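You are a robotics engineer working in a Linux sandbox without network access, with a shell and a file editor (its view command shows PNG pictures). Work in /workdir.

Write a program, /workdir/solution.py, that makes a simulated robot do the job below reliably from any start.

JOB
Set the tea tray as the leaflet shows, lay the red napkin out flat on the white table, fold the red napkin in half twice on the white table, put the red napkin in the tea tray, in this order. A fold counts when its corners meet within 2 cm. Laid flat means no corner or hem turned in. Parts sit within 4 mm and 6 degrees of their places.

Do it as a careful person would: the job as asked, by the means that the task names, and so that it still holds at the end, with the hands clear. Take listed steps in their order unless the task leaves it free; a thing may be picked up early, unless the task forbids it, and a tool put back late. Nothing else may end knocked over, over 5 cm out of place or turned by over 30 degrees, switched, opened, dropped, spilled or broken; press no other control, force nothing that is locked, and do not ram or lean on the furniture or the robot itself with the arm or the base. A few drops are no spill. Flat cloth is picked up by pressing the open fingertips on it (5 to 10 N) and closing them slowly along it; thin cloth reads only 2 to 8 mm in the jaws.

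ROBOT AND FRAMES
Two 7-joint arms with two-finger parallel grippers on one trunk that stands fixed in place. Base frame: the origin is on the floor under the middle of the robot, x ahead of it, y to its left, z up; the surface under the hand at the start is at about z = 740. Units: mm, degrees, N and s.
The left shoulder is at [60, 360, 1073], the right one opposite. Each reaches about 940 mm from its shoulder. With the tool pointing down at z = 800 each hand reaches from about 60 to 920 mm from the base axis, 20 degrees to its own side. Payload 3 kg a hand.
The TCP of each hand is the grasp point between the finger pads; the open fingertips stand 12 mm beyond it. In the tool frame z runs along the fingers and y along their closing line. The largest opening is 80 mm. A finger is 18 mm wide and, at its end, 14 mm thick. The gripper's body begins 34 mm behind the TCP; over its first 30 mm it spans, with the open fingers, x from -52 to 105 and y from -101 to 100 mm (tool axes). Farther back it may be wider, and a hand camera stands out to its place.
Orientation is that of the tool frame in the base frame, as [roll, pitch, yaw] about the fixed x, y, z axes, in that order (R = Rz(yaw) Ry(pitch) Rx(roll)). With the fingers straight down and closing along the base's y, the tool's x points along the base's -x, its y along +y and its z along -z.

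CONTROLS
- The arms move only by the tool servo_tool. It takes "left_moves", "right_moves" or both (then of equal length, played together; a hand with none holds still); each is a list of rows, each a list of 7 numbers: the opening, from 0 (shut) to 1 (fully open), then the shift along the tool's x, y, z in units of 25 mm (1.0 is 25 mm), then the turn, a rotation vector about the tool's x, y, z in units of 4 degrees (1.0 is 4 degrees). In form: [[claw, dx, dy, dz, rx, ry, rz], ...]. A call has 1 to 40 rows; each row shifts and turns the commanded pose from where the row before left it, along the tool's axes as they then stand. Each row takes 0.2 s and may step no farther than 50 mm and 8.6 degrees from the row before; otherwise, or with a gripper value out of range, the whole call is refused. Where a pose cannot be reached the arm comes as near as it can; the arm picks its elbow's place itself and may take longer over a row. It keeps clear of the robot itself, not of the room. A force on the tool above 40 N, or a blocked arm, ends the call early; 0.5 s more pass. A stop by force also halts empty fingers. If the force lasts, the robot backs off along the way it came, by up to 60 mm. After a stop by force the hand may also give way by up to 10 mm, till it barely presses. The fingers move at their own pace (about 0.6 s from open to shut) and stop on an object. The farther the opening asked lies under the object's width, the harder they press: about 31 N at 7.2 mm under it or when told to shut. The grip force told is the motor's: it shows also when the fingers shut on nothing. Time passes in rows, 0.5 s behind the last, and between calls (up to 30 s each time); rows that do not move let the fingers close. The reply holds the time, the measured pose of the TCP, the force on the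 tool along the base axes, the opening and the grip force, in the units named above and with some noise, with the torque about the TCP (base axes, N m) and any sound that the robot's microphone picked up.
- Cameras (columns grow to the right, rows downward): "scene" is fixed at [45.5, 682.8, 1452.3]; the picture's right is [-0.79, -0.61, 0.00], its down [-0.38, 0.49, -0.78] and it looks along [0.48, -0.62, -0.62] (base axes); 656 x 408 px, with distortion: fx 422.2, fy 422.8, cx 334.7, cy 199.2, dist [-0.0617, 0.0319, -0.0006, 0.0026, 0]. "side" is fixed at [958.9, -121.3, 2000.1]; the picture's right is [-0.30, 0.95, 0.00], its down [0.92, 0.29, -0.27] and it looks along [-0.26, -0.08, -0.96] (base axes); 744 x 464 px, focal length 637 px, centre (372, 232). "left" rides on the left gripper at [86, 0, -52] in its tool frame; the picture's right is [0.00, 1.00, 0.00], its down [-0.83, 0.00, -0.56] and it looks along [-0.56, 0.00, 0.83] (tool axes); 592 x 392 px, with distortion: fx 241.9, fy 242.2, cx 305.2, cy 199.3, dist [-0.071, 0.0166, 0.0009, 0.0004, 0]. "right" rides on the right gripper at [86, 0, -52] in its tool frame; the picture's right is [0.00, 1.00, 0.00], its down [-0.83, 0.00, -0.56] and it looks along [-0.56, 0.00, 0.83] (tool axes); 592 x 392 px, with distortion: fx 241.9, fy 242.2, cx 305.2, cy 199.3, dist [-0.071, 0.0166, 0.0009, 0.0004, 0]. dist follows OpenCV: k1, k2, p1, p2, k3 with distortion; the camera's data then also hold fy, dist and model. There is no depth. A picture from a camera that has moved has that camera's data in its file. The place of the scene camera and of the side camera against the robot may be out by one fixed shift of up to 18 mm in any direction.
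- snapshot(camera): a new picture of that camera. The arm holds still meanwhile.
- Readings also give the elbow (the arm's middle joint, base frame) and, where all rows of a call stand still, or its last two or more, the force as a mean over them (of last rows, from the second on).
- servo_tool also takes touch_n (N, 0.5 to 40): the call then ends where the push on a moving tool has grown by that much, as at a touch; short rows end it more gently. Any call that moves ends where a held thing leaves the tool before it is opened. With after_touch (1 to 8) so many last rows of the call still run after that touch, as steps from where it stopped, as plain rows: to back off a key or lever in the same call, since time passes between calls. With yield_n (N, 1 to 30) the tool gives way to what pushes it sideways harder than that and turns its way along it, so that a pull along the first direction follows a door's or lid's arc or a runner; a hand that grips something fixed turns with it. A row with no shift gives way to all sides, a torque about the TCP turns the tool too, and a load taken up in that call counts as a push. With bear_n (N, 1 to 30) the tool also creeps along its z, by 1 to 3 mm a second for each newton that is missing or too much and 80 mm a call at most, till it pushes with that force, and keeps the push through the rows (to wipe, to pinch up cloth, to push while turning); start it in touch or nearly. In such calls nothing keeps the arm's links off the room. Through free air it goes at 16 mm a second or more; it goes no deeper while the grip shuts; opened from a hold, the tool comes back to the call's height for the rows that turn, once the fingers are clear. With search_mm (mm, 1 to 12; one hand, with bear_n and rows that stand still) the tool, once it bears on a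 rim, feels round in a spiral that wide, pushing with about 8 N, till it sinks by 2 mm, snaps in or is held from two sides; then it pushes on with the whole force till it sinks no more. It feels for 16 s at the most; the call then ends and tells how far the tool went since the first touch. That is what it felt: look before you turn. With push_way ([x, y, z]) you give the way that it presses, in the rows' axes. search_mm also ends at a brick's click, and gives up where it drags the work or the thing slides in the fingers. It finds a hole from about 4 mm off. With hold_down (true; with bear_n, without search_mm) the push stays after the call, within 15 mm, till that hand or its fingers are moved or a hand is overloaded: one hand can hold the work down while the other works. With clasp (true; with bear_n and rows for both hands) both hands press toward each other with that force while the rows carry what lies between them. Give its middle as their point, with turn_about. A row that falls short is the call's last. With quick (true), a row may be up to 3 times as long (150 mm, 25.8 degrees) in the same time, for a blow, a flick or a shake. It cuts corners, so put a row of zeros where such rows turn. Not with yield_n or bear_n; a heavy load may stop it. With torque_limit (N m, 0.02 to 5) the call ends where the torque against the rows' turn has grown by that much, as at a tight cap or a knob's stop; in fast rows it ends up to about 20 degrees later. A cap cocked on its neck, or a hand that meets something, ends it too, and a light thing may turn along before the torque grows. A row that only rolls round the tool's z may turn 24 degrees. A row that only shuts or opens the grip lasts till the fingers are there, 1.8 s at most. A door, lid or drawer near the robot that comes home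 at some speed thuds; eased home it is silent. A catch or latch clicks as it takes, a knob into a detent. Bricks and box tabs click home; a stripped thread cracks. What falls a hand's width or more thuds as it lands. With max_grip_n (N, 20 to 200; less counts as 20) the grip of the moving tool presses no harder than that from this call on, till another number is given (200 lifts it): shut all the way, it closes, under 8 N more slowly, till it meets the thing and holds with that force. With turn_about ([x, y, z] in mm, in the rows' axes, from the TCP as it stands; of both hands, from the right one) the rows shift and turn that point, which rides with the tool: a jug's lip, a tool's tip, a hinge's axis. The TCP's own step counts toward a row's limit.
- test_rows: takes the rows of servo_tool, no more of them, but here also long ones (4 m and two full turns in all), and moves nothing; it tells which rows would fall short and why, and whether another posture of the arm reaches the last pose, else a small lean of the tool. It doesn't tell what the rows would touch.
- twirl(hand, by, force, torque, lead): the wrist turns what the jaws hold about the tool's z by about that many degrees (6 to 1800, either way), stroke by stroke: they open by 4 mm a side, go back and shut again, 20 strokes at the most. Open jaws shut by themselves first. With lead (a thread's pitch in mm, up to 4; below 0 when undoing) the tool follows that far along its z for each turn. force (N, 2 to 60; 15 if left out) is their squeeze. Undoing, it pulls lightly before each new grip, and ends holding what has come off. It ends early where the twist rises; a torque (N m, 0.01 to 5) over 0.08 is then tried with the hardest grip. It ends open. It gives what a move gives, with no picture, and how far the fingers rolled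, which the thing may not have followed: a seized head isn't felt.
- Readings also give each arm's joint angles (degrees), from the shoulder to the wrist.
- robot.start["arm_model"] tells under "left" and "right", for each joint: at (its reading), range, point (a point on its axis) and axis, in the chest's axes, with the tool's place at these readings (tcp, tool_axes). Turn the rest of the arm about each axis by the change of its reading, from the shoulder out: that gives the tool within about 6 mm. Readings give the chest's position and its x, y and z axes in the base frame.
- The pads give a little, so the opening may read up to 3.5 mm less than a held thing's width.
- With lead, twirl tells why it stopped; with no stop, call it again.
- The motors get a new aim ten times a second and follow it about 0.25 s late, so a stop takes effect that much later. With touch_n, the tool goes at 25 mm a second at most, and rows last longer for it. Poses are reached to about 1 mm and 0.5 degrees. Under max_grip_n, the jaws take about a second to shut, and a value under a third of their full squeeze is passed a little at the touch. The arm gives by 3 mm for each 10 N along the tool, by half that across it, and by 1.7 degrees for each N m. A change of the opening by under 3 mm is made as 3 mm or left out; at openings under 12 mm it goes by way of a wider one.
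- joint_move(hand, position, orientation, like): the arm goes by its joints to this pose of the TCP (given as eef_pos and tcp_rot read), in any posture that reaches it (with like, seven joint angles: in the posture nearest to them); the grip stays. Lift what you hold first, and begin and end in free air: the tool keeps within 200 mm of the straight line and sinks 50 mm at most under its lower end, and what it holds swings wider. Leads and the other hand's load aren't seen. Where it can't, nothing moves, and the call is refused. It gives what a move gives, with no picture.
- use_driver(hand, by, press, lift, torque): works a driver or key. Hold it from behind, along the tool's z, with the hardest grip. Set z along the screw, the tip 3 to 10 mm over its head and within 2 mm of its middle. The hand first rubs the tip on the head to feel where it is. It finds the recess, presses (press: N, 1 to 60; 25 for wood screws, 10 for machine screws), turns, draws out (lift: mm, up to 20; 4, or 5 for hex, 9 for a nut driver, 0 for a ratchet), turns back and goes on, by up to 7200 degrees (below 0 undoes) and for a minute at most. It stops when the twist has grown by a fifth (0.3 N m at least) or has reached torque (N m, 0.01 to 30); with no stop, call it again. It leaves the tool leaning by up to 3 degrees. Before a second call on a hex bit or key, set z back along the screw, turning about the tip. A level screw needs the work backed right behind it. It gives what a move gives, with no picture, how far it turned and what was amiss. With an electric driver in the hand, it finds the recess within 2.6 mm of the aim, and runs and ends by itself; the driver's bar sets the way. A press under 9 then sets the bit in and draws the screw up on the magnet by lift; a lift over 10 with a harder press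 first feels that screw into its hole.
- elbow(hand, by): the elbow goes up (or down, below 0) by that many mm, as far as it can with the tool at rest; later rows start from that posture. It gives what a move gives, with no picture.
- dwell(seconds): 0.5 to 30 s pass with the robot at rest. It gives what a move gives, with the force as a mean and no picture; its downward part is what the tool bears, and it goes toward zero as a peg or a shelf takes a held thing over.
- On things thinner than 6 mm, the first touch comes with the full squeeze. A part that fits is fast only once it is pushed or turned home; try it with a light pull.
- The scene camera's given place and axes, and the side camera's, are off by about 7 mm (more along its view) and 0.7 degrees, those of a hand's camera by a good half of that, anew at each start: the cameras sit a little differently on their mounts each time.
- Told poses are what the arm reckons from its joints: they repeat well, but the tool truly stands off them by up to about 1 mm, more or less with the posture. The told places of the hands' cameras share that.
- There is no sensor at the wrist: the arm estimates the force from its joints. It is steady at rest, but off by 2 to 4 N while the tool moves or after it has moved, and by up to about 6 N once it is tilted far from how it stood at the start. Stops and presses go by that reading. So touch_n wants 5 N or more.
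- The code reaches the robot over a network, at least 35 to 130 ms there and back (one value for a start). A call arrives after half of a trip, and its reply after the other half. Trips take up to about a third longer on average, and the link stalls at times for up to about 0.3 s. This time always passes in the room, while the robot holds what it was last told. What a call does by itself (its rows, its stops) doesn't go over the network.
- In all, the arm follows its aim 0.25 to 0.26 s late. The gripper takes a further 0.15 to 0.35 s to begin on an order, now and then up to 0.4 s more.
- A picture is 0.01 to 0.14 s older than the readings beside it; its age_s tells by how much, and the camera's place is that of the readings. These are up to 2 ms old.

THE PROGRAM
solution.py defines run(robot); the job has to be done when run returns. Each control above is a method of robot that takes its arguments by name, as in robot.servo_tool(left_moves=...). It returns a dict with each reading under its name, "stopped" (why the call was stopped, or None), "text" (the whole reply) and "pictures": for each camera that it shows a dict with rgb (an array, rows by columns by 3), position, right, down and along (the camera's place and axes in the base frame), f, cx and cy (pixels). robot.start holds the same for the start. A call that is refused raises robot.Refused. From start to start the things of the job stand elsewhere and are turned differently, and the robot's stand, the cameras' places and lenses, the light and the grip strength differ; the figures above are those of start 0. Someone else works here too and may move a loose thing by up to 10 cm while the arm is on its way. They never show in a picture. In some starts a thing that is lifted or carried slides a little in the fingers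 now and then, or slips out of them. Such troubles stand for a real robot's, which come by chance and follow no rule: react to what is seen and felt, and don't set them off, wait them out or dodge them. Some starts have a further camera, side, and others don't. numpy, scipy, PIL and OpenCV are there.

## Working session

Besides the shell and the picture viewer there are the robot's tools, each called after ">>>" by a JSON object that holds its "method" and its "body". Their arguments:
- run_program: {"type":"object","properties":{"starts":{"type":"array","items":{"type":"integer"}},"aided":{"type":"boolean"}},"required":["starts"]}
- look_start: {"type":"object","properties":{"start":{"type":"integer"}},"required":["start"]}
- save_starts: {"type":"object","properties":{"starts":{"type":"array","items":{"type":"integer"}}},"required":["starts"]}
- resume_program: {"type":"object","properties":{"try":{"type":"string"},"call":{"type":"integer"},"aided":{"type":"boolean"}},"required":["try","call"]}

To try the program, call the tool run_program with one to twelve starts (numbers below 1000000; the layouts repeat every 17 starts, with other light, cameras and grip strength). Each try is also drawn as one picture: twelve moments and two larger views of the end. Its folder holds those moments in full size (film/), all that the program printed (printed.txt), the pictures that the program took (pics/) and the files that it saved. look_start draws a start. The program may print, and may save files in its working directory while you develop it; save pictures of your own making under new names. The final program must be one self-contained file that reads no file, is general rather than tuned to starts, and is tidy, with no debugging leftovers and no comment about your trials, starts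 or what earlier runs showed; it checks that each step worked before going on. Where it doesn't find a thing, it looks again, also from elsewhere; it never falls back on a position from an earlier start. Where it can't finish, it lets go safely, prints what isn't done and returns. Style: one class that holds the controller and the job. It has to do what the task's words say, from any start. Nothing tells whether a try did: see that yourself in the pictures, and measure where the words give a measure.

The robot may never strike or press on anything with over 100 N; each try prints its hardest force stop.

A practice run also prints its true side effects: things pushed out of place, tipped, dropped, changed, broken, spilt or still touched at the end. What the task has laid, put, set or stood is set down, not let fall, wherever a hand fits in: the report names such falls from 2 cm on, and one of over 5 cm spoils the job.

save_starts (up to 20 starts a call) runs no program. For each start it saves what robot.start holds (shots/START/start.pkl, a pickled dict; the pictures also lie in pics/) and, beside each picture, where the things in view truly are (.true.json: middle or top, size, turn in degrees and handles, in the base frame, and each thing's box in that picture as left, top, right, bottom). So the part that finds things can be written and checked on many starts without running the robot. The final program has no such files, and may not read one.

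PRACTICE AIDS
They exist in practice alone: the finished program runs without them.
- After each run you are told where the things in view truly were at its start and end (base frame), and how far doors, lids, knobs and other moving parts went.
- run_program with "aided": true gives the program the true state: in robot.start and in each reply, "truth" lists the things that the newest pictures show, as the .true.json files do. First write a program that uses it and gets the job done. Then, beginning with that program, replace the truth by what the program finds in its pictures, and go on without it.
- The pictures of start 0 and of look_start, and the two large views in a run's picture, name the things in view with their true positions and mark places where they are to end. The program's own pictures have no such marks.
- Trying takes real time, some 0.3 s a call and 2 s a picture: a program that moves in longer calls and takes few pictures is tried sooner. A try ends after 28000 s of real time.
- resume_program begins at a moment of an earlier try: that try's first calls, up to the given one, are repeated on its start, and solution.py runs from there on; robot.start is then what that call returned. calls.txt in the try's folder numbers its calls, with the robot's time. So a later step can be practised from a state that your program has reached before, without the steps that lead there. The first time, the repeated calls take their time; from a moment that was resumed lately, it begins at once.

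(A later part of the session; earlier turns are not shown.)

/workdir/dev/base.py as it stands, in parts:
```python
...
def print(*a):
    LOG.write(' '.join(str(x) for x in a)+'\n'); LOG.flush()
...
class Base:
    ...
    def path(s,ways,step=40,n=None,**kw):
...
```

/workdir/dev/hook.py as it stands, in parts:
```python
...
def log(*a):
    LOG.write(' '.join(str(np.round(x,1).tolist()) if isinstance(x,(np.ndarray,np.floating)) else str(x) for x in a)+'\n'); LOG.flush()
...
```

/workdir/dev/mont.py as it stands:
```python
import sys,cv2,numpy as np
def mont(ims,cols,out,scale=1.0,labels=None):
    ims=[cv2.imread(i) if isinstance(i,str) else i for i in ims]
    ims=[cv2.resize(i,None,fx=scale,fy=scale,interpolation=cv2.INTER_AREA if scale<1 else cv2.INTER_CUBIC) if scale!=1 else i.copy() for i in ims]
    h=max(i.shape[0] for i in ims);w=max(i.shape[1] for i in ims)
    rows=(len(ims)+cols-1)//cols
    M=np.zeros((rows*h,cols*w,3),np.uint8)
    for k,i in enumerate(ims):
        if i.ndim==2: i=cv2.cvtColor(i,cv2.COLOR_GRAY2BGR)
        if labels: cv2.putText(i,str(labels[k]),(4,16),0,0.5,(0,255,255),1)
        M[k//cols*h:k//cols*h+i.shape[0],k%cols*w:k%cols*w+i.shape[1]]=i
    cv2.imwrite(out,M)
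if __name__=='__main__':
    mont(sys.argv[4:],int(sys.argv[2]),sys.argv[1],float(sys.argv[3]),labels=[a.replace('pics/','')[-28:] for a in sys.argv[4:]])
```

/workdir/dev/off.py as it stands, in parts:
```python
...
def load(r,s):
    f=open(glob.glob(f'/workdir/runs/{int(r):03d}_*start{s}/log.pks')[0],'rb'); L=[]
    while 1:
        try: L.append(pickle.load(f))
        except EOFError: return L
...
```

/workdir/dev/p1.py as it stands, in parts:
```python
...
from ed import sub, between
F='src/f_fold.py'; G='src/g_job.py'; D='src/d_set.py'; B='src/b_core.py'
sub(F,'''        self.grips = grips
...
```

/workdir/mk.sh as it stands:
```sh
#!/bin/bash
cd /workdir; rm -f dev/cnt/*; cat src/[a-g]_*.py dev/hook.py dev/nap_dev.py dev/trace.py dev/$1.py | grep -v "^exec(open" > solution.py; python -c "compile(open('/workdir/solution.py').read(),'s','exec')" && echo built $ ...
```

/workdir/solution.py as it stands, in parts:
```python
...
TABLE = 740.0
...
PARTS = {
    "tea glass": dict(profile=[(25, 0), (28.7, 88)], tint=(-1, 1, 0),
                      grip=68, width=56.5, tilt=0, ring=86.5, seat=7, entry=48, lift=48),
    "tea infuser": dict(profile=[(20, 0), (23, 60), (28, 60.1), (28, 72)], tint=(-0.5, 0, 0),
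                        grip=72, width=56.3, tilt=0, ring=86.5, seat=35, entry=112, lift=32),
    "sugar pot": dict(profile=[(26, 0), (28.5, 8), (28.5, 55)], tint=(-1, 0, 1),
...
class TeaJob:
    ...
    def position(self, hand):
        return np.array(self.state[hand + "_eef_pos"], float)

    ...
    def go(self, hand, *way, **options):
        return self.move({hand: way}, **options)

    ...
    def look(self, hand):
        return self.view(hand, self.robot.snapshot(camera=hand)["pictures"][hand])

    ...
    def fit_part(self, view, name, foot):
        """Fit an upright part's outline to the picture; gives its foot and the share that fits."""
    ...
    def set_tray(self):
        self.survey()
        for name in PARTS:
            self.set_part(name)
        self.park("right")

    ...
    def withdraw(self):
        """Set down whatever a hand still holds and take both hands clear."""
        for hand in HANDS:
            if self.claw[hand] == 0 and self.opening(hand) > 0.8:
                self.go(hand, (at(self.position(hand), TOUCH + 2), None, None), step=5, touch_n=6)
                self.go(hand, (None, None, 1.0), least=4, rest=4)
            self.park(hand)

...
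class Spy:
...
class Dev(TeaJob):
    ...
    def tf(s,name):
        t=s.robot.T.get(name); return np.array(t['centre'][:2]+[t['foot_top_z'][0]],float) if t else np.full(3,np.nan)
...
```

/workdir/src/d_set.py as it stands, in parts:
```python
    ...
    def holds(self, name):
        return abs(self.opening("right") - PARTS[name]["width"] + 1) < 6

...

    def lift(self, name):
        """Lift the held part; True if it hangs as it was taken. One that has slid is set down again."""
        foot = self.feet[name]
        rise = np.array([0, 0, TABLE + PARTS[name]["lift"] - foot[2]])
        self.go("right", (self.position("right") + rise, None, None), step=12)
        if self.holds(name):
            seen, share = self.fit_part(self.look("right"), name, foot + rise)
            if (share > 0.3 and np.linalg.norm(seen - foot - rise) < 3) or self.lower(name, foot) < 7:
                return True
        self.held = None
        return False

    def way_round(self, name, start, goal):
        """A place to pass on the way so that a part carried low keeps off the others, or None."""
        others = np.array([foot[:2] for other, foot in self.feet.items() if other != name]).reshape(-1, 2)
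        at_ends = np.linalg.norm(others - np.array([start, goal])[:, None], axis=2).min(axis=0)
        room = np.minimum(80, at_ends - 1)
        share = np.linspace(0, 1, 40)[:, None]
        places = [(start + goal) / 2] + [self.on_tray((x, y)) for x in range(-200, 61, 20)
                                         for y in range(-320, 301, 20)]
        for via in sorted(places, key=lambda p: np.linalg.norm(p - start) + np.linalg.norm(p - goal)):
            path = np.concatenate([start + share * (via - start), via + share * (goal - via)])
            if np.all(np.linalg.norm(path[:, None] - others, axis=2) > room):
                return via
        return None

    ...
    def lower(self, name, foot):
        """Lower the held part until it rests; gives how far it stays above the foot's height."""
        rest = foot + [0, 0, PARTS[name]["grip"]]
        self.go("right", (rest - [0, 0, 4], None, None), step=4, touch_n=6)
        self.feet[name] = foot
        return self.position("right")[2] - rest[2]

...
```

>>> {"method": "resume_program", "body": {"try": "118_start513", "call": 14, "aided": true}}

```text
start 513: the program ran to its end; ended at 456 s after 198 calls; force stops 0; side effects: none; picture: runs/121_start513/film.png
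truly, at the start (base frame, mm): tea glass middle [481.0, -28.0, 784.0], turned -146.0 degrees; tea infuser middle [570.0, -508.0, 776.0], turned 27.0 degrees; sugar pot middle [539.0, -332.0, 768.0], turned 103.0 degrees; sugar pot lid middle [539.0, -120.0, 756.0], turned -78.0 degrees; milk jug middle [511.0, -244.0, 774.0], turned 112.0 degrees; red napkin middle [669.0, 195.0, 744.0], its own corners [[701.0, 156.0, 741.0], [819.0, 341.0, 741.0], [630.0, 172.0, 741.0], [514.0, 59.0, 741.0]], 71% lying open; white table top [775.0, -167.0, 740.0], turned 90.0 degrees; tea tray top [725.0, -212.0, 747.0], turned -90.0 degrees; tea tray middle [725.0, -260.0, 750.0], turned -90.0 degrees; pizza box lid flap middle [658.0, 490.0, 741.0], turned to 0.0 degrees (shut 90.0, open 0.0)
truly, at the end (base frame, mm): tea glass middle [812.0, -389.0, 795.0], turned -119.0 degrees; tea infuser middle [811.0, -393.0, 815.0], turned 61.0 degrees; sugar pot middle [539.0, -332.0, 768.0], turned 103.0 degrees; sugar pot lid middle [539.0, -120.0, 756.0], turned -78.0 degrees; milk jug middle [511.0, -244.0, 774.0], turned 112.0 degrees; red napkin middle [669.0, 195.0, 744.0], its own corners [[701.0, 156.0, 741.0], [819.0, 341.0, 741.0], [630.0, 172.0, 741.0], [514.0, 59.0, 741.0]], 71% lying open; white table top [775.0, -167.0, 740.0], turned 90.0 degrees; tea tray top [725.0, -212.0, 747.0], turned -90.0 degrees; pizza box right lid wing middle [541.0, 609.0, 741.0], turned to 0.0 degrees (shut 90.0, open 0.0); pizza box right back ear middle [531.0, 740.0, 741.0], turned to 0.0 degrees (shut 90.0, open 0.0); pizza box lid middle [658.0, 612.0, 741.0], turned to 0.0 degrees (shut 90.0, open 0.0); pizza box back wall middle [658.0, 739.0, 741.0], turned to -0.0 degrees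 (shut 90.0, open 0.0); pizza box lid flap middle [658.0, 490.0, 741.0], turned to 0.0 degrees (shut 90.0, open 0.0)
truly, parts that move: pizza box lid flap turns from 90 (shut) to 0 (open) degrees: 0 at the start, 0 to 0 on the way, 0 at the end; pizza box right lid wing turns from 90 (shut) to 0 (open) degrees: 0 at the start, 0 to 0 on the way, 0 at the end; pizza box right back ear turns from 90 (shut) to 0 (open) degrees: 0 at the start, 0 to 0 on the way, 0 at the end; pizza box lid turns from 90 (shut) to 0 (open) degrees: 0 at the start, 0 to 0 on the way, 0 at the end; pizza box back wall turns from 90 (shut) to 0 (open) degrees: -0 at the start, -0 to -0 on the way, -0 at the end
  => NOT OK
  lift tea glass share 0.22 off [-0.8 -0.   0. ] true [-0.3  0.8  0. ] 0 open 56.6
  lift tea infuser share 0.44 off [-0.5 -2.5  0. ] true [ 8.  -0.6  0. ] 0 open 55.4
  lift tea infuser share 0.23 off [-2.  -1.3  0. ] true [ 7.8  0.6 -1. ] 0 open 55.4
  lift tea infuser share 0.37 off [-2.7 -0.5  0. ] true [ 5.9 -3.3 -1. ] 0 open 55.4
FAIL the tea infuser cannot be found
P SEARCH tea glass
P HIGH tea glass 8.6
P HIGH tea glass 8.5
P HIGH tea glass 8.7
P HIGH tea glass 8.6
P HIGH tea glass 8.5
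P HIGH tea glass 8.7
P sits tea glass True high 8.7 RETAKEN off [1.6, 0.9] true [-1.5, 0.0, -2.0] 13
P HIGH tea infuser 71.2
P ASIDE tea infuser
P HIGH tea infuser 69.2
P ASIDE tea infuser
P SEARCH tea infuser
P HIGH tea infuser 8.3
P HIGH tea infuser 8.9
P HIGH tea infuser 8.1
P HIGH tea infuser 8.9
P HIGH tea infuser 7.4
P HIGH tea infuser 8.1
P sits tea infuser False high 0.9 RETAKEN off [1.6, 0.9] true [-0.5, -4.0, -3.0] 11
P SEARCH tea infuser
```

```bash
cd /workdir && cat > dev/mid.py <<'E'
"""mid.py runs -> montage of the mid-carry picture of the second fold (plain runs): the picture taken with shut jaws"""
import sys,glob,cv2,json,numpy as np,re
sys.path.insert(0,'/workdir/dev')
from mont import mont
ims=[];lab=[]
for r in sys.argv[1].split(','):
  for d in sorted(glob.glob(f'/workdir/runs/{int(r):03d}_*')):
    F=sorted((f for f in glob.glob(d+'/pics/*.json') if not f.split('/')[-1].startswith('000') and 'true' not in f),key=lambda f:int(f.split('/')[-1].split('_')[0]))
    P=[np.array(json.load(open(f))['position']) for f in F]
    for i in range(len(F)-1):
        if i>20 and np.linalg.norm(P[i]-P[i+1])<8 and P[i][2]<920:
            im=cv2.imread(F[i+1+int(sys.argv[2])][:-4]+'png'); x0,x1,y0,y1=map(int,sys.argv[3].split(',')); im=im[y0:y1,x0:x1]
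            ims.append(np.clip(im*(220/np.percentile(im,99)),0,255).astype(np.uint8)); lab.append(d[-3:]+F[i][-10:-5])
mont(ims,int(sys.argv[4]),'/workdir/v/a.png',float(sys.argv[5]),lab)
E
python3 dev/mid.py 107,118 0 60,560,0,330 6 0.5
```

```text
(no output)
```

View /workdir/v/a.png

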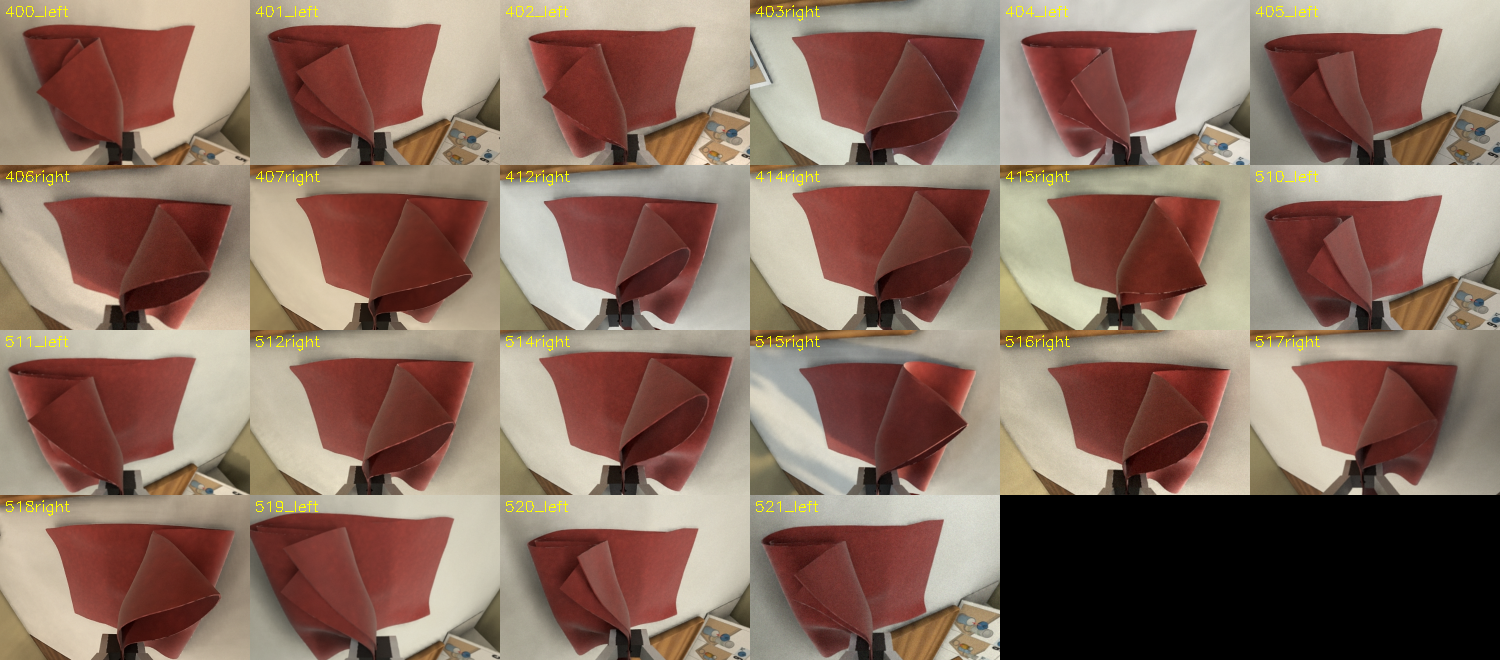

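```bash
cd /workdir && python3 - <<'E'
import sys; sys.path.insert(0,'dev')
from ed import *
s=open('src/d_set.py').read()
a=s.index('    def lift(self, name):'); b=s.index('    def way_round(self')
s=s[:a]+'''    def lift(self, name):
        """Lift the held part; True if it hangs as it was taken. One that has slid is set down again."""
        foot, before = self.fit_part(self.look("right"), name, self.feet[name])
        rise = np.array([0, 0, TABLE + PARTS[name]["lift"] - foot[2]])
        self.go("right", (self.position("right") + rise, None, None), step=12)
        if self.holds(name):
            seen, share = self.fit_part(self.look("right"), name, foot + rise)
            steady = share > before / 2 and np.linalg.norm(seen - foot - rise) < 3
            if steady or self.lower(name, self.feet[name]) < 7:
                return True
        self.held = None
        return False

'''+s[b:]
open('src/d_set.py','w').write(s)
E
cat > dev/e56.py <<'E'
class D2(Dev):
    def lift(s,name):
        base=s.fit_part; L=[]
        def fp(view,n,f):
            r=base(view,n,f); L.append(r[1])
            if len(L)==2:
                Q=[base(view,n,f+[0,0,d]) for d in (0,8,15,25)]
                print('  lift',n[-7:],'%.2f |'%L[0],' '.join('%.2f/%.1f'%(q[1],np.linalg.norm((q[0]-f)[:2])) for q in Q),'slid',(f-s.tf(n))[2].round())
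            return r
        s.fit_part=fp; r=super().lift(name); del s.fit_part
        if not r: print('  => NOT OK',name)
        return r
def run(robot):
    s=D2(Spy(robot))
    try: s.set_tray()
    except RuntimeError as e: print('FAIL',e)
    s.withdraw()
    print(''.join(l for l in open('log.txt') if l[0] in 'P' and 'hover' not in l and ('sits' not in l or 'False' in l or 'RETAKEN' in l)))
E
./mk.sh e56; grep -c "before / 2" solution.py
```

```text
built e56
1
```

>>> {"method": "run_program", "body": {"starts": [513,231,413,208,245,44], "aided": true}}

```text
start 513: the program ran to its end; ended at 638 s after 293 calls; force stops 0; side effects: none; picture: runs/122_start513/film.png
truly, at the start (base frame, mm): tea glass middle [481.0, -28.0, 784.0], turned -146.0 degrees; tea infuser middle [570.0, -508.0, 776.0], turned 27.0 degrees; sugar pot middle [539.0, -332.0, 768.0], turned 103.0 degrees; sugar pot lid middle [539.0, -120.0, 756.0], turned -78.0 degrees; milk jug middle [511.0, -244.0, 774.0], turned 112.0 degrees; red napkin middle [669.0, 195.0, 744.0], its own corners [[701.0, 156.0, 741.0], [819.0, 341.0, 741.0], [630.0, 172.0, 741.0], [514.0, 59.0, 741.0]], 71% lying open; white table top [775.0, -167.0, 740.0], turned 90.0 degrees; tea tray top [725.0, -212.0, 747.0], turned -90.0 degrees; tea tray middle [725.0, -260.0, 750.0], turned -90.0 degrees; pizza box lid flap middle [658.0, 490.0, 741.0], turned to 0.0 degrees (shut 90.0, open 0.0)
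truly, at the end (base frame, mm): tea glass middle [813.0, -391.0, 791.0], turned -48.0 degrees; tea infuser middle [694.0, -170.0, 783.0], turned 61.0 degrees; sugar pot middle [539.0, -332.0, 768.0], turned 103.0 degrees; sugar pot lid middle [539.0, -120.0, 756.0], turned -78.0 degrees; milk jug middle [511.0, -244.0, 774.0], turned 112.0 degrees; red napkin middle [669.0, 195.0, 744.0], its own corners [[701.0, 156.0, 741.0], [819.0, 341.0, 741.0], [630.0, 172.0, 741.0], [514.0, 58.0, 741.0]], 71% lying open; white table top [775.0, -167.0, 740.0], turned 90.0 degrees; tea tray top [726.0, -212.0, 747.0], turned -90.0 degrees; pizza box right lid wing middle [541.0, 609.0, 741.0], turned to 0.0 degrees (shut 90.0, open 0.0); pizza box right back ear middle [531.0, 740.0, 741.0], turned to 0.0 degrees (shut 90.0, open 0.0); pizza box lid middle [658.0, 612.0, 741.0], turned to 0.0 degrees (shut 90.0, open 0.0); pizza box back wall middle [658.0, 739.0, 741.0], turned to -0.0 degrees (shut 90.0, open 0.0); pizza box lid flap middle [658.0, 490.0, 741.0], turned to 0.0 degrees (shut 90.0, open 0.0)
truly, parts that move: pizza box lid flap turns from 90 (shut) to 0 (open) degrees: 0 at the start, 0 to 0 on the way, 0 at the end; pizza box right lid wing turns from 90 (shut) to 0 (open) degrees: 0 at the start, 0 to 0 on the way, 0 at the end; pizza box right back ear turns from 90 (shut) to 0 (open) degrees: 0 at the start, 0 to 0 on the way, 0 at the end; pizza box lid turns from 90 (shut) to 0 (open) degrees: 0 at the start, 0 to 0 on the way, 0 at the end; pizza box back wall turns from 90 (shut) to 0 (open) degrees: -0 at the start, -0 to -0 on the way, -0 at the end
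  lift a glass 0.33 | 0.41/2.0 0.43/4.0 0.20/4.4 0.23/1.6 slid 0.0
  lift a glass 0.37 | 0.41/1.6 0.23/4.0 0.13/2.9 0.10/0.5 slid 1.0
  lift infuser 0.49 | 0.71/0.6 0.33/2.0 0.17/1.3 0.11/4.4 slid 0.0
  lift infuser 0.40 | 0.34/1.0 0.15/4.5 0.11/2.6 0.10/5.8 slid -1.0
  lift infuser 0.39 | 0.56/1.7 0.08/1.4 0.12/0.3 0.08/4.7 slid 0.0
  lift infuser 0.46 | 0.63/0.9 0.10/2.1 0.09/1.0 0.08/4.9 slid 0.0
  => NOT OK tea infuser
  lift infuser 0.36 | 0.54/1.2 0.32/0.9 0.32/2.9 0.15/5.5 slid 1.0
  lift infuser 0.34 | 0.49/0.7 0.14/1.6 0.07/2.2 0.11/5.6 slid 0.0
FAIL the tea infuser does not sit in its place
P CARRY FAILED tea glass
P SEARCH tea glass
P SEARCH tea glass
P SEARCH tea glass
P SEARCH tea glass
P SEARCH tea glass
P SEARCH tea glass
P HIGH tea glass 7.0
P HIGH tea glass 8.2
P HIGH tea glass 7.5
P HIGH tea glass 8.3
P HIGH tea infuser 59.3
P ASIDE tea infuser
P HIGH tea infuser 59.9
P ASIDE tea infuser
P HIGH tea infuser 59.4
P ASIDE tea infuser
P HIGH tea infuser 59.8
P ASIDE tea infuser
P SEARCH tea infuser
P HIGH tea infuser 60.3
P ASIDE tea infuser
P HIGH tea infuser 59.1
P ASIDE tea infuser

start 231: the program ran to its end; ended at 171 s after 94 calls; force stops 0; side effects: none; picture: runs/122_start231/film.png
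truly, at the start (base frame, mm): tea glass middle [419.0, 82.0, 784.0], turned -104.0 degrees; tea infuser middle [539.0, -454.0, 776.0], turned 56.0 degrees; sugar pot middle [481.0, -341.0, 768.0], turned 2.0 degrees; sugar pot lid middle [477.0, -38.0, 756.0], turned 53.0 degrees; milk jug middle [488.0, -256.0, 774.0], turned -174.0 degrees; red napkin middle [611.0, 226.0, 744.0], its own corners [[643.0, 188.0, 741.0], [757.0, 375.0, 741.0], [572.0, 202.0, 741.0], [460.0, 85.0, 741.0]], 72% lying open; white table top [725.0, -117.0, 740.0], turned 90.0 degrees; tea tray top [675.0, -162.0, 747.0], turned -90.0 degrees; tea tray middle [675.0, -210.0, 750.0], turned -90.0 degrees; pizza box lid flap middle [608.0, 540.0, 741.0], turned to 0.0 degrees (shut 90.0, open 0.0)
truly, at the end (base frame, mm): tea glass middle [762.0, -339.0, 791.0], turned -104.0 degrees; tea infuser middle [762.0, -339.0, 811.0], turned 57.0 degrees; sugar pot middle [675.0, -339.0, 775.0], turned -43.0 degrees; sugar pot lid middle [674.0, -338.0, 811.0], turned 54.0 degrees; milk jug middle [589.0, -340.0, 781.0], turned -175.0 degrees; red napkin middle [611.0, 226.0, 744.0], its own corners [[643.0, 188.0, 741.0], [757.0, 375.0, 741.0], [572.0, 202.0, 741.0], [460.0, 85.0, 741.0]], 72% lying open; white table top [725.0, -117.0, 740.0], turned 90.0 degrees; tea tray top [675.0, -162.0, 747.0], turned -90.0 degrees; pizza box right lid wing middle [491.0, 659.0, 741.0], turned to 0.0 degrees (shut 90.0, open 0.0); pizza box lid middle [608.0, 662.0, 741.0], turned to 0.0 degrees (shut 90.0, open 0.0); pizza box lid flap middle [608.0, 540.0, 741.0], turned to 0.0 degrees (shut 90.0, open 0.0)
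truly, parts that move: pizza box lid flap turns from 90 (shut) to 0 (open) degrees: 0 at the start, 0 to 0 on the way, 0 at the end; pizza box right lid wing turns from 90 (shut) to 0 (open) degrees: 0 at the start, 0 to 0 on the way, 0 at the end; pizza box lid turns from 90 (shut) to 0 (open) degrees: 0 at the start, 0 to 0 on the way, 0 at the end; pizza box right back ear turns from 90 (shut) to 0 (open) degrees: 0 at the start, 0 to 0 on the way, 0 at the end; pizza box back wall turns from 90 (shut) to 0 (open) degrees: -0 at the start, -0 to -0 on the way, -0 at the end; pizza box right side turns from 90 (shut) to 0 (open) degrees: 0 at the start, 0 to 0 on the way, 0 at the end
  lift a glass 0.32 | 0.02/7.5 0.19/1.7 0.06/5.7 0.08/3.0 slid 0.0
  lift infuser 0.46 | 0.72/0.6 0.29/2.4 0.22/3.4 0.13/5.4 slid 0.0
  lift gar pot 0.27 | 0.24/1.3 0.01/2.9 0.02/3.6 0.00/1.5 slid 0.0
  lift pot lid 0.09 | 0.34/0.6 0.00/2.1 0.03/3.5 0.04/4.6 slid 2.0
  lift ilk jug 0.35 | 0.33/0.9 0.00/13.9 0.07/3.2 0.10/3.0 slid 0.0

start 413: the program ran to its end; ended at 162 s after 93 calls; force stops 0; side effects: none; picture: runs/122_start413/film.png
truly, at the start (base frame, mm): tea glass middle [466.0, -47.0, 784.0], turned -137.0 degrees; tea infuser middle [492.0, -501.0, 776.0], turned -153.0 degrees; sugar pot middle [471.0, -364.0, 768.0], turned -169.0 degrees; sugar pot lid middle [452.0, -154.0, 756.0], turned -41.0 degrees; milk jug middle [461.0, -252.0, 774.0], turned 153.0 degrees; red napkin middle [624.0, 192.0, 744.0], its own corners [[663.0, 162.0, 741.0], [733.0, 370.0, 741.0], [591.0, 160.0, 741.0], [507.0, 21.0, 741.0]], 71% lying open; white table top [725.0, -167.0, 740.0], turned 90.0 degrees; tea tray top [675.0, -212.0, 747.0], turned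 -90.0 degrees; tea tray middle [675.0, -260.0, 750.0], turned -90.0 degrees
truly, at the end (base frame, mm): tea glass middle [762.0, -389.0, 791.0], turned -136.0 degrees; tea infuser middle [762.0, -389.0, 811.0], turned -152.0 degrees; sugar pot middle [674.0, -389.0, 775.0], turned 147.0 degrees; sugar pot lid middle [674.0, -390.0, 811.0], turned 34.0 degrees; milk jug middle [588.0, -389.0, 781.0], turned 153.0 degrees; red napkin middle [624.0, 192.0, 744.0], its own corners [[663.0, 162.0, 741.0], [733.0, 370.0, 741.0], [591.0, 160.0, 741.0], [507.0, 21.0, 741.0]], 71% lying open; white table top [725.0, -167.0, 740.0], turned 90.0 degrees; tea tray top [675.0, -212.0, 747.0], turned -90.0 degrees; pizza box right lid wing middle [490.0, 609.0, 741.0], turned to 0.0 degrees (shut 90.0, open 0.0); pizza box lid middle [608.0, 613.0, 741.0], turned to 0.0 degrees (shut 90.0, open 0.0); pizza box back wall middle [608.0, 740.0, 741.0], turned to -0.0 degrees (shut 90.0, open 0.0); pizza box lid flap middle [608.0, 490.0, 741.0], turned to 0.0 degrees (shut 90.0, open 0.0)
truly, parts that move: pizza box right lid wing turns from 90 (shut) to 0 (open) degrees: 0 at the start, 0 to 0 on the way, 0 at the end; pizza box lid turns from 90 (shut) to 0 (open) degrees: 0 at the start, 0 to 0 on the way, 0 at the end; pizza box back wall turns from 90 (shut) to 0 (open) degrees: -0 at the start, -0 to -0 on the way, -0 at the end; pizza box lid flap turns from 90 (shut) to 0 (open) degrees: 0 at the start, 0 to 0 on the way, 0 at the end; pizza box right back ear turns from 90 (shut) to 0 (open) degrees: 0 at the start, 0 to 0 on the way, 0 at the end; pizza box right side turns from 90 (shut) to 0 (open) degrees: 0 at the start, 0 to 0 on the way, 0 at the end
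  lift a glass 0.29 | 0.23/1.2 0.30/4.0 0.16/3.4 0.07/3.2 slid 0.0
  lift infuser 0.41 | 0.56/0.5 0.29/1.5 0.23/2.8 0.15/5.1 slid 0.0
  lift gar pot 0.26 | 0.27/0.3 0.12/3.5 0.02/1.0 0.00/2.6 slid -1.0
  lift pot lid 0.27 | 0.30/1.1 0.00/2.4 0.00/57.5 0.00/3.0 slid 1.0
  lift ilk jug 0.28 | 0.28/0.5 0.00/12.2 0.05/7.5 0.11/2.4 slid 0.0

start 208: the program ran to its end; ended at 552 s after 282 calls; force stops 0; side effects: none; picture: runs/122_start208/film.png
truly, at the start (base frame, mm): tea glass middle [372.0, -89.0, 784.0], turned 69.0 degrees; tea infuser middle [379.0, -534.0, 776.0], turned -179.0 degrees; sugar pot middle [490.0, -608.0, 768.0], turned -135.0 degrees; sugar pot lid middle [388.0, -200.0, 756.0], turned 163.0 degrees; milk jug middle [329.0, -315.0, 774.0], turned 27.0 degrees; red napkin middle [588.0, 85.0, 744.0], its own corners [[623.0, 48.0, 741.0], [724.0, 243.0, 741.0], [551.0, 58.0, 741.0], [447.0, -65.0, 741.0]], 70% lying open; white table top [625.0, -217.0, 740.0], turned 90.0 degrees; tea tray top [575.0, -262.0, 747.0], turned -90.0 degrees; tea tray middle [575.0, -310.0, 750.0], turned -90.0 degrees
truly, at the end (base frame, mm): tea glass middle [666.0, -439.0, 791.0], turned -44.0 degrees; tea infuser middle [547.0, -221.0, 783.0], turned 180.0 degrees; sugar pot middle [490.0, -608.0, 768.0], turned -135.0 degrees; sugar pot lid middle [388.0, -200.0, 756.0], turned 163.0 degrees; milk jug middle [329.0, -315.0, 774.0], turned 27.0 degrees; red napkin middle [588.0, 85.0, 744.0], its own corners [[623.0, 48.0, 741.0], [724.0, 243.0, 741.0], [551.0, 58.0, 741.0], [447.0, -65.0, 741.0]], 70% lying open; white table top [625.0, -217.0, 740.0], turned 90.0 degrees; tea tray top [578.0, -262.0, 747.0],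 turned -89.0 degrees; pizza box right lid wing middle [390.0, 559.0, 741.0], turned to 0.0 degrees (shut 90.0, open 0.0); pizza box lid middle [508.0, 563.0, 741.0], turned to 0.0 degrees (shut 90.0, open 0.0); tea tray middle [578.0, -310.0, 750.0], turned -89.0 degrees; pizza box lid flap middle [508.0, 440.0, 741.0], turned to 0.0 degrees (shut 90.0, open 0.0); pizza box left lid wing middle [625.0, 559.0, 741.0], turned to 0.0 degrees (shut 90.0, open 0.0)
truly, parts that move: pizza box right lid wing turns from 90 (shut) to 0 (open) degrees: 0 at the start, 0 to 0 on the way, 0 at the end; pizza box lid turns from 90 (shut) to 0 (open) degrees: 0 at the start, 0 to 0 on the way, 0 at the end; pizza box lid flap turns from 90 (shut) to 0 (open) degrees: 0 at the start, 0 to 0 on the way, 0 at the end; pizza box left lid wing turns from 90 (shut) to 0 (open) degrees: 0 at the start, 0 to 0 on the way, 0 at the end; pizza box left back ear turns from 90 (shut) to 0 (open) degrees: 0 at the start, 0 to 0 on the way, 0 at the end
  lift a glass 0.48 | 0.24/3.1 0.27/4.0 0.01/8.1 0.19/2.7 slid 0.0
  lift a glass 0.34 | 0.24/3.4 0.12/1.1 0.14/3.9 0.06/0.5 slid 0.0
  lift infuser 0.42 | 0.54/0.6 0.62/3.9 0.14/1.8 0.13/3.5 slid -1.0
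  lift infuser 0.37 | 0.56/0.6 0.19/1.4 0.03/1.6 0.09/2.3 slid 0.0
  lift infuser 0.38 | 0.53/1.5 0.26/2.6 0.08/1.1 0.07/3.7 slid 1.0
  lift infuser 0.39 | 0.51/1.7 0.08/5.7 0.04/0.9 0.06/4.7 slid 1.0
  lift infuser 0.36 | 0.46/0.8 0.31/2.4 0.12/1.8 0.11/3.4 slid 0.0
  lift infuser 0.36 | 0.49/0.3 0.28/2.0 0.08/1.3 0.09/2.6 slid 0.0
  lift infuser 0.36 | 0.56/0.7 0.08/1.0 0.10/1.1 0.10/4.4 slid 0.0
FAIL the tea infuser does not sit in its place
P CARRY FAILED tea glass
P SEARCH tea glass
P SEARCH tea glass
P SEARCH tea glass
P SEARCH tea glass
P SEARCH tea glass
P HIGH tea glass 8.2
P HIGH tea glass 8.1
P HIGH tea glass 7.3
P HIGH tea glass 8.1
P HIGH tea glass 7.1
P HIGH tea glass 7.9
P HIGH tea glass 9.4
P HIGH tea glass 11.5
P HIGH tea glass 10.7
P HIGH tea glass 11.4
P HIGH tea glass 11.3
P HIGH tea glass 11.3
P HIGH tea glass 5.9
P HIGH tea glass 6.7
P sits tea glass True high 7.9 RETAKEN off [-2.4, 0.5] true [1.5, 0.0, 0.0] 180
P HIGH tea infuser 59.8
P ASIDE tea infuser
P HIGH tea infuser 60.1
P ASIDE tea infuser
P HIGH tea infuser 60.4
P ASIDE tea infuser
P HIGH tea infuser 59.6
P ASIDE tea infuser
P HIGH tea infuser 59.7
P ASIDE tea infuser
P HIGH tea infuser 59.5
P ASIDE tea infuser
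P HIGH tea infuser 59.8
P ASIDE tea infuser

start 245: the program ran to its end; ended at 162 s after 95 calls; force stops 0; side effects: none; picture: runs/122_start245/film.png
truly, at the start (base frame, mm): tea glass middle [322.0, 116.0, 784.0], turned -125.0 degrees; tea infuser middle [422.0, -413.0, 776.0], turned 170.0 degrees; sugar pot middle [342.0, -216.0, 768.0], turned 89.0 degrees; sugar pot lid middle [290.0, 19.0, 756.0], turned -133.0 degrees; milk jug middle [325.0, -80.0, 774.0], turned 97.0 degrees; red napkin middle [442.0, 328.0, 744.0], its own corners [[479.0, 292.0, 741.0], [579.0, 487.0, 741.0], [405.0, 302.0, 741.0], [301.0, 179.0, 741.0]], 70% lying open; white table top [575.0, -17.0, 740.0], turned 90.0 degrees; tea tray top [525.0, -62.0, 747.0], turned -90.0 degrees; tea tray middle [525.0, -110.0, 750.0], turned -90.0 degrees; leaflet middle [782.0, -232.0, 873.0], turned -88.0 degrees
truly, at the end (base frame, mm): tea glass middle [610.0, -238.0, 791.0], turned -119.0 degrees; tea infuser middle [610.0, -237.0, 811.0], turned 177.0 degrees; sugar pot middle [524.0, -238.0, 775.0], turned -1.0 degrees; sugar pot lid middle [524.0, -238.0, 811.0], turned -87.0 degrees; milk jug middle [437.0, -239.0, 781.0], turned 97.0 degrees; red napkin middle [442.0, 328.0, 744.0], its own corners [[479.0, 292.0, 741.0], [579.0, 487.0, 741.0], [405.0, 302.0, 741.0], [301.0, 179.0, 741.0]], 70% lying open; white table top [575.0, -17.0, 740.0], turned 90.0 degrees; tea tray top [525.0, -62.0, 747.0], turned -90.0 degrees; pizza box lid flap middle [458.0, 640.0, 741.0], turned to 0.0 degrees (shut 90.0, open 0.0); pizza box right lid wing middle [340.0, 759.0, 741.0], turned to 0.0 degrees (shut 90.0, open 0.0); pizza box lid middle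 [458.0, 763.0, 741.0], turned to 0.0 degrees (shut 90.0, open 0.0); pizza box left lid wing middle [575.0, 759.0, 741.0], turned to 0.0 degrees (shut 90.0, open 0.0); pizza box back wall middle [458.0, 890.0, 741.0], turned to -0.0 degrees (shut 90.0, open 0.0); pizza box right back ear middle [331.0, 890.0, 741.0], turned to 0.0 degrees (shut 90.0, open 0.0); pizza box left back ear middle [585.0, 890.0, 741.0], turned to 0.0 degrees (shut 90.0, open 0.0)
truly, parts that move: pizza box lid flap turns from 90 (shut) to 0 (open) degrees: 0 at the start, 0 to 0 on the way, 0 at the end; pizza box right lid wing turns from 90 (shut) to 0 (open) degrees: 0 at the start, 0 to 0 on the way, 0 at the end; pizza box lid turns from 90 (shut) to 0 (open) degrees: 0 at the start, 0 to 0 on the way, 0 at the end; pizza box left lid wing turns from 90 (shut) to 0 (open) degrees: 0 at the start, 0 to 0 on the way, 0 at the end; pizza box back wall turns from 90 (shut) to 0 (open) degrees: -0 at the start, -0 to -0 on the way, -0 at the end; pizza box left back ear turns from 90 (shut) to 0 (open) degrees: 0 at the start, 0 to 0 on the way, 0 at the end; pizza box right back ear turns from 90 (shut) to 0 (open) degrees: 0 at the start, 0 to 0 on the way, 0 at the end
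  lift a glass 0.33 | 0.28/2.7 0.20/2.4 0.21/1.0 0.08/2.3 slid 0.0
  lift infuser 0.27 | 0.56/1.1 0.34/2.6 0.16/2.6 0.10/2.7 slid 0.0
  lift gar pot 0.35 | 0.34/0.6 0.08/3.7 0.05/5.4 0.01/1.2 slid 0.0
  lift pot lid 0.35 | 0.29/2.1 0.02/3.1 0.01/1.9 0.01/4.2 slid 2.0
  lift ilk jug 0.31 | 0.38/0.4 0.00/9.7 0.04/8.9 0.08/3.0 slid 0.0

start 44: the program ran to its end; ended at 200 s after 110 calls; force stops 0; side effects: none; picture: runs/122_start44/film.png
truly, at the start (base frame, mm): tea glass middle [419.0, 82.0, 784.0], turned -104.0 degrees; tea infuser middle [539.0, -453.0, 776.0], turned 56.0 degrees; sugar pot middle [481.0, -341.0, 768.0], turned 2.0 degrees; sugar pot lid middle [477.0, -37.0, 756.0], turned 53.0 degrees; milk jug middle [488.0, -256.0, 774.0], turned -174.0 degrees; red napkin middle [611.0, 226.0, 744.0], its own corners [[643.0, 189.0, 741.0], [757.0, 375.0, 741.0], [572.0, 202.0, 741.0], [460.0, 85.0, 741.0]], 72% lying open; white table top [725.0, -117.0, 740.0], turned 90.0 degrees; tea tray top [675.0, -162.0, 747.0], turned -90.0 degrees; tea tray middle [675.0, -210.0, 750.0], turned -90.0 degrees
truly, at the end (base frame, mm): tea glass middle [762.0, -339.0, 791.0], turned -105.0 degrees; tea infuser middle [762.0, -339.0, 811.0], turned 57.0 degrees; sugar pot middle [674.0, -340.0, 775.0], turned -76.0 degrees; sugar pot lid middle [674.0, -340.0, 811.0], turned 55.0 degrees; milk jug middle [588.0, -340.0, 781.0], turned -175.0 degrees; red napkin middle [611.0, 226.0, 744.0], its own corners [[643.0, 189.0, 741.0], [757.0, 375.0, 741.0], [572.0, 202.0, 741.0], [460.0, 85.0, 741.0]], 72% lying open; white table top [725.0, -117.0, 740.0], turned 90.0 degrees; tea tray top [675.0, -162.0, 747.0], turned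 -90.0 degrees; pizza box right lid wing middle [490.0, 659.0, 741.0], turned to 0.0 degrees (shut 90.0, open 0.0); pizza box lid middle [608.0, 663.0, 741.0], turned to 0.0 degrees (shut 90.0, open 0.0); pizza box lid flap middle [608.0, 540.0, 741.0], turned to 0.0 degrees (shut 90.0, open 0.0); pizza box back wall middle [608.0, 790.0, 741.0], turned to -0.0 degrees (shut 90.0, open 0.0)
truly, parts that move: pizza box right lid wing turns from 90 (shut) to 0 (open) degrees: 0 at the start, 0 to 0 on the way, 0 at the end; pizza box lid turns from 90 (shut) to 0 (open) degrees: 0 at the start, 0 to 0 on the way, 0 at the end; pizza box lid flap turns from 90 (shut) to 0 (open) degrees: 0 at the start, 0 to 0 on the way, 0 at the end; pizza box back wall turns from 90 (shut) to 0 (open) degrees: -0 at the start, -0 to -0 on the way, -0 at the end
  lift a glass 0.43 | 0.34/1.7 0.39/4.7 0.18/4.0 0.12/2.9 slid 0.0
  lift infuser 0.68 | 0.68/0.5 0.51/3.6 0.14/1.3 0.04/4.6 slid 0.0
  => NOT OK sugar pot
  lift gar pot 0.30 | 0.41/2.6 0.16/1.6 0.03/5.1 0.03/2.5 slid 0.0
  lift pot lid 0.51 | 0.14/2.3 0.14/7.5 0.03/1.4 0.05/1.9 slid 1.0
  lift ilk jug 0.35 | 0.31/0.3 0.33/5.2 0.02/9.8 0.16/2.1 slid 0.0
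P SEARCH sugar pot
```

```bash
cd /workdir && cat > dev/tl.py <<'E'
"""tl.py run_start name [n] - true pose of a part at each picture"""
import sys,glob,pickle,numpy as np
r,s=sys.argv[1].split('_'); f=open(glob.glob(f'/workdir/runs/{int(r):03d}_*start{s}/log.pks')[0],'rb'); last=None; i=0
while 1:
    try: cam,chain,r,st=pickle.load(f)
    except EOFError: break
    for t in r.get('truth') or []:
        if t['name']==sys.argv[2]:
            k=(tuple(t['centre']),t['tilt'])
            if k!=last: print(i,chain[:44],t['centre'],'tilt',t['tilt'],'tcp',st.get('right_eef_pos'),st.get('right_opening'))
            last=k
    i+=1
    if len(sys.argv)>3 and i>int(sys.argv[3]): break
E
for s in 513 208; do python3 dev/tl.py 122_$s "tea glass" 60; grep -B3 -m1 "CARRY FAILED" runs/122_start$s/log.txt | cut -c1-230; done; grep -h -B3 "CARRY FAILED" runs/09*/log.txt | grep -A1 carry/ | cut -c1-200 | tail -20
```

```text
0 find_tray/survey/set_tray [481.0, -28.0, 784.0] tilt 0 tcp [560.3, -199.8, 1099.4] 80.0
9 lift/lift/set_part/set_tray [481.0, -28.0, 832.0] tilt 0 tcp [479.9, -27.5, 856.1] 56.9
10 look_from/search_part/search_part/hover [608.0, -9.0, 768.0] tilt 89 tcp [546.3, -34.6, 979.7] 80.0
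42 see_lying/stand_up/search_part/search_part [700.0, -170.0, 775.0] tilt 90 tcp [693.6, -169.7, 889.3] 80.0
45 see_lying/stand_up/search_part/search_part [694.0, -190.0, 775.0] tilt 90 tcp [693.8, -170.5, 891.0] 79.6
48 hover/hover/set_part/set_tray [673.0, -165.0, 775.0] tilt 89 tcp [694.4, -169.9, 880.0] 80.0
53 hover/hover/set_part/set_tray [693.0, -177.0, 791.0] tilt 180 tcp [694.5, -169.1, 879.9] 80.0
55 lift/lift/set_part/set_tray [692.0, -177.0, 832.0] tilt 180 tcp [692.3, -173.8, 855.7] 54.6
56 put_in/set_part/set_tray [794.0, -294.0, 832.0] tilt 180 tcp [790.6, -293.7, 855.9] 54.6
57 settle/settle/set_part/set_tray [813.0, -391.0, 791.0] tilt 180 tcp [810.4, -391.1, 900.6] 79.6
  #24 snap right 9 lift/lift/set_part/set_tray
  #25 [40] carry/carry right n=1 [479.9, -27.5, 856.0] [-180.0, -0.2, -179.9] F [-1.7, -0.8, -2.2] open 56.9 
  #26 [42] carry/carry right n=27 [546.4, -34.9, 856.0] [-179.9, -0.2, -179.8] F [-4.0, -0.6, 0.0] open 46.8 STOP stopped in row 4 (right hand): the held thing left the tool; the commanded pose is now the measured one
P CARRY FAILED tea glass
0 find_tray/survey/set_tray [372.0, -89.0, 784.0] tilt 0 tcp [560.2, -199.8, 1100.4] 80.0
9 lift/lift/set_part/set_tray [372.0, -89.0, 832.0] tilt 0 tcp [370.5, -89.1, 855.7] 57.2
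10 look_from/search_part/search_part/hover [528.0, -166.0, 775.0] tilt 89 tcp [487.8, -185.3, 980.8] 80.0
44 hover/hover/set_part/set_tray [546.0, -220.0, 791.0] tilt 180 tcp [544.6, -219.0, 880.1] 80.0
45 lift/lift/set_part/set_tray [546.0, -221.0, 791.0] tilt 180 tcp [545.2, -223.2, 814.9] 55.2
46 lift/lift/set_part/set_tray [546.0, -221.0, 832.0] tilt 180 tcp [544.3, -223.3, 855.7] 55.2
47 put_in/set_part/set_tray [645.0, -342.0, 832.0] tilt 180 tcp [642.1, -341.8, 855.9] 54.8
48 settle/settle/set_part/set_tray [659.0, -443.0, 795.0] tilt 171 tcp [661.8, -437.6, 900.3] 79.6
49 settle/settle/set_part/set_tray [666.0, -440.0, 791.0] tilt 180 tcp [662.1, -436.3, 899.5] 80.0
50 settle/settle/set_part/set_tray [666.0, -439.0, 791.0] tilt 180 tcp [662.9, -439.7, 900.3] 80.0
  #25 [44] lower/lower right n=15 [371.9, -88.7, 807.8] [-179.9, 0.1, -179.7] F [0.5, -1.6, 0.0] open 56.8 STOP stopped in row 14 (right hand): the force on the tool changed by as much as was asked; the commanded pose now 
  #26 [46] carry/carry right n=5 [372.0, -89.0, 855.6] [-179.9, 0.0, -179.7] F [1.2, -0.1, -3.9] open 56.8 
  #27 [48] carry/carry right n=24 [487.9, -185.4, 856.3] [180.0, -0.2, 180.0] F [0.5, 1.3, 0.0] open 47.2 STOP stopped in row 10 (right hand): the held thing left the tool; the commanded pose is now the measured one
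P CARRY FAILED tea glass
  #34 [63] carry/carry right n=4 [482.5, -532.2, 848.1] [179.7, -0.2, 179.7] F [0.4, 0.4, -0.6] open 4.8 STOP stopped in row 4 (right hand): the held thing left the tool; the commanded pose is now the
P CARRY FAILED tea infuser
--
  #22 [40] carry/carry right n=4 [419.4, 82.2, 845.9] [-180.0, 0.2, 179.8] F [0.1, -1.0, -1.2] open 55.9 
  #23 [42] carry/carry right n=30 [489.4, 50.5, 845.9] [-179.9, -0.2, -179.9] F [0.9, 0.4, 1.1] open 1.9 STOP stopped in row 5 (right hand): the held thing left the tool; the commanded pose is now the
P CARRY FAILED tea glass
--
  #34 [62] carry/carry right n=3 [421.9, -411.8, 843.4] [-180.0, -0.1, 180.0] F [-0.5, 0.7, 0.3] open 47.0 STOP stopped in row 3 (right hand): the held thing left the tool; the commanded pose is now t
P CARRY FAILED tea infuser
```

```bash
cd /workdir && cat > dev/slips.py <<'E'
import glob,re,pickle,os
for lg in sorted(glob.glob('/workdir/runs/*/log.txt')):
    L=open(lg).read().split('\n'); ev=[]
    for i,l in enumerate(L):
        if 'held thing left' in l and ' right ' in l and re.search('carry/|put_in|lift/|set_part|set_aside|take',l):
            name=next((x[8:].split(' [')[0] for x in L[i::-1] if x.startswith('P hover')),'?')
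            nxt=next((int(x.split()[3]) for x in L[i:] if ' snap ' in x),None)
            ev.append((name,nxt,re.search(r'(\S+) right n=(\d+) (\[.*?\])',l).groups(),re.search(r'in row (\d+)',l).group(1),re.search(r'open (\S+)',l).group(1)))
    if not ev: continue
    P=[]; p=os.path.dirname(lg)+'/log.pks'
    if os.path.exists(p):
        f=open(p,'rb')
        try:
            while 1: P.append(pickle.load(f)[2].get('truth'))
        except Exception: pass
    for name,nxt,g,row,op in ev:
        t=next((t for T in P[nxt or 0:] for t in T or [] if t['name']==name),None)
        print(lg.split('/')[3],name,g[0],'row %s/%s'%(row,g[1]),g[2],op,'->',t and (t['centre'],t['tilt']))
E
python3 dev/slips.py
```

```text
050_start45 tea glass carry/carry row 4/4 [479.5, 73.0, 846.0] 40.8 -> ([479.0, 74.0, 784.0], 0)
062_start45 tea glass carry/carry row 10/25 [604.7, -17.9, 846.4] 2.2 -> ([574.0, 23.0, 784.0], 0)
069_start36 sugar pot lid carry/carry row 6/16 [528.7, -247.5, 804.6] 0.0 -> ([504.0, -232.0, 756.0], 0)
074_start92 sugar pot carry/carry row 18/19 [505.4, -144.1, 821.6] 2.2 -> ([473.0, -164.0, 775.0], 0)
094_start219 tea infuser carry/carry row 4/4 [482.5, -532.2, 848.1] 4.8 -> ([483.0, -532.0, 776.0], 0)
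096_start231 tea glass carry/carry row 5/30 [489.4, 50.5, 845.9] 1.9 -> ([455.0, 67.0, 784.0], 1)
099_start245 tea infuser carry/carry row 3/3 [421.9, -411.8, 843.4] 47.0 -> ([404.0, -351.0, 765.0], 82)
121_start513 tea glass lift/lift row 5/6 [473.1, -30.2, 854.6] 10.1 -> ([479.0, -31.0, 784.0], 0)
122_start208 tea glass carry/carry row 10/24 [487.9, -185.4, 856.3] 47.2 -> ([528.0, -166.0, 775.0], 89)
122_start44 sugar pot lift/lift row 5/6 [480.9, -340.9, 829.6] 4.2 -> ([481.0, -340.0, 768.0], 0)
122_start513 tea glass carry/carry row 4/27 [546.4, -34.9, 856.0] 46.8 -> ([608.0, -9.0, 768.0], 89)
122_start513 tea infuser lift/lift row 4/5 [692.2, -171.0, 844.2] 37.1 -> ([693.0, -174.0, 783.0], 0)
```

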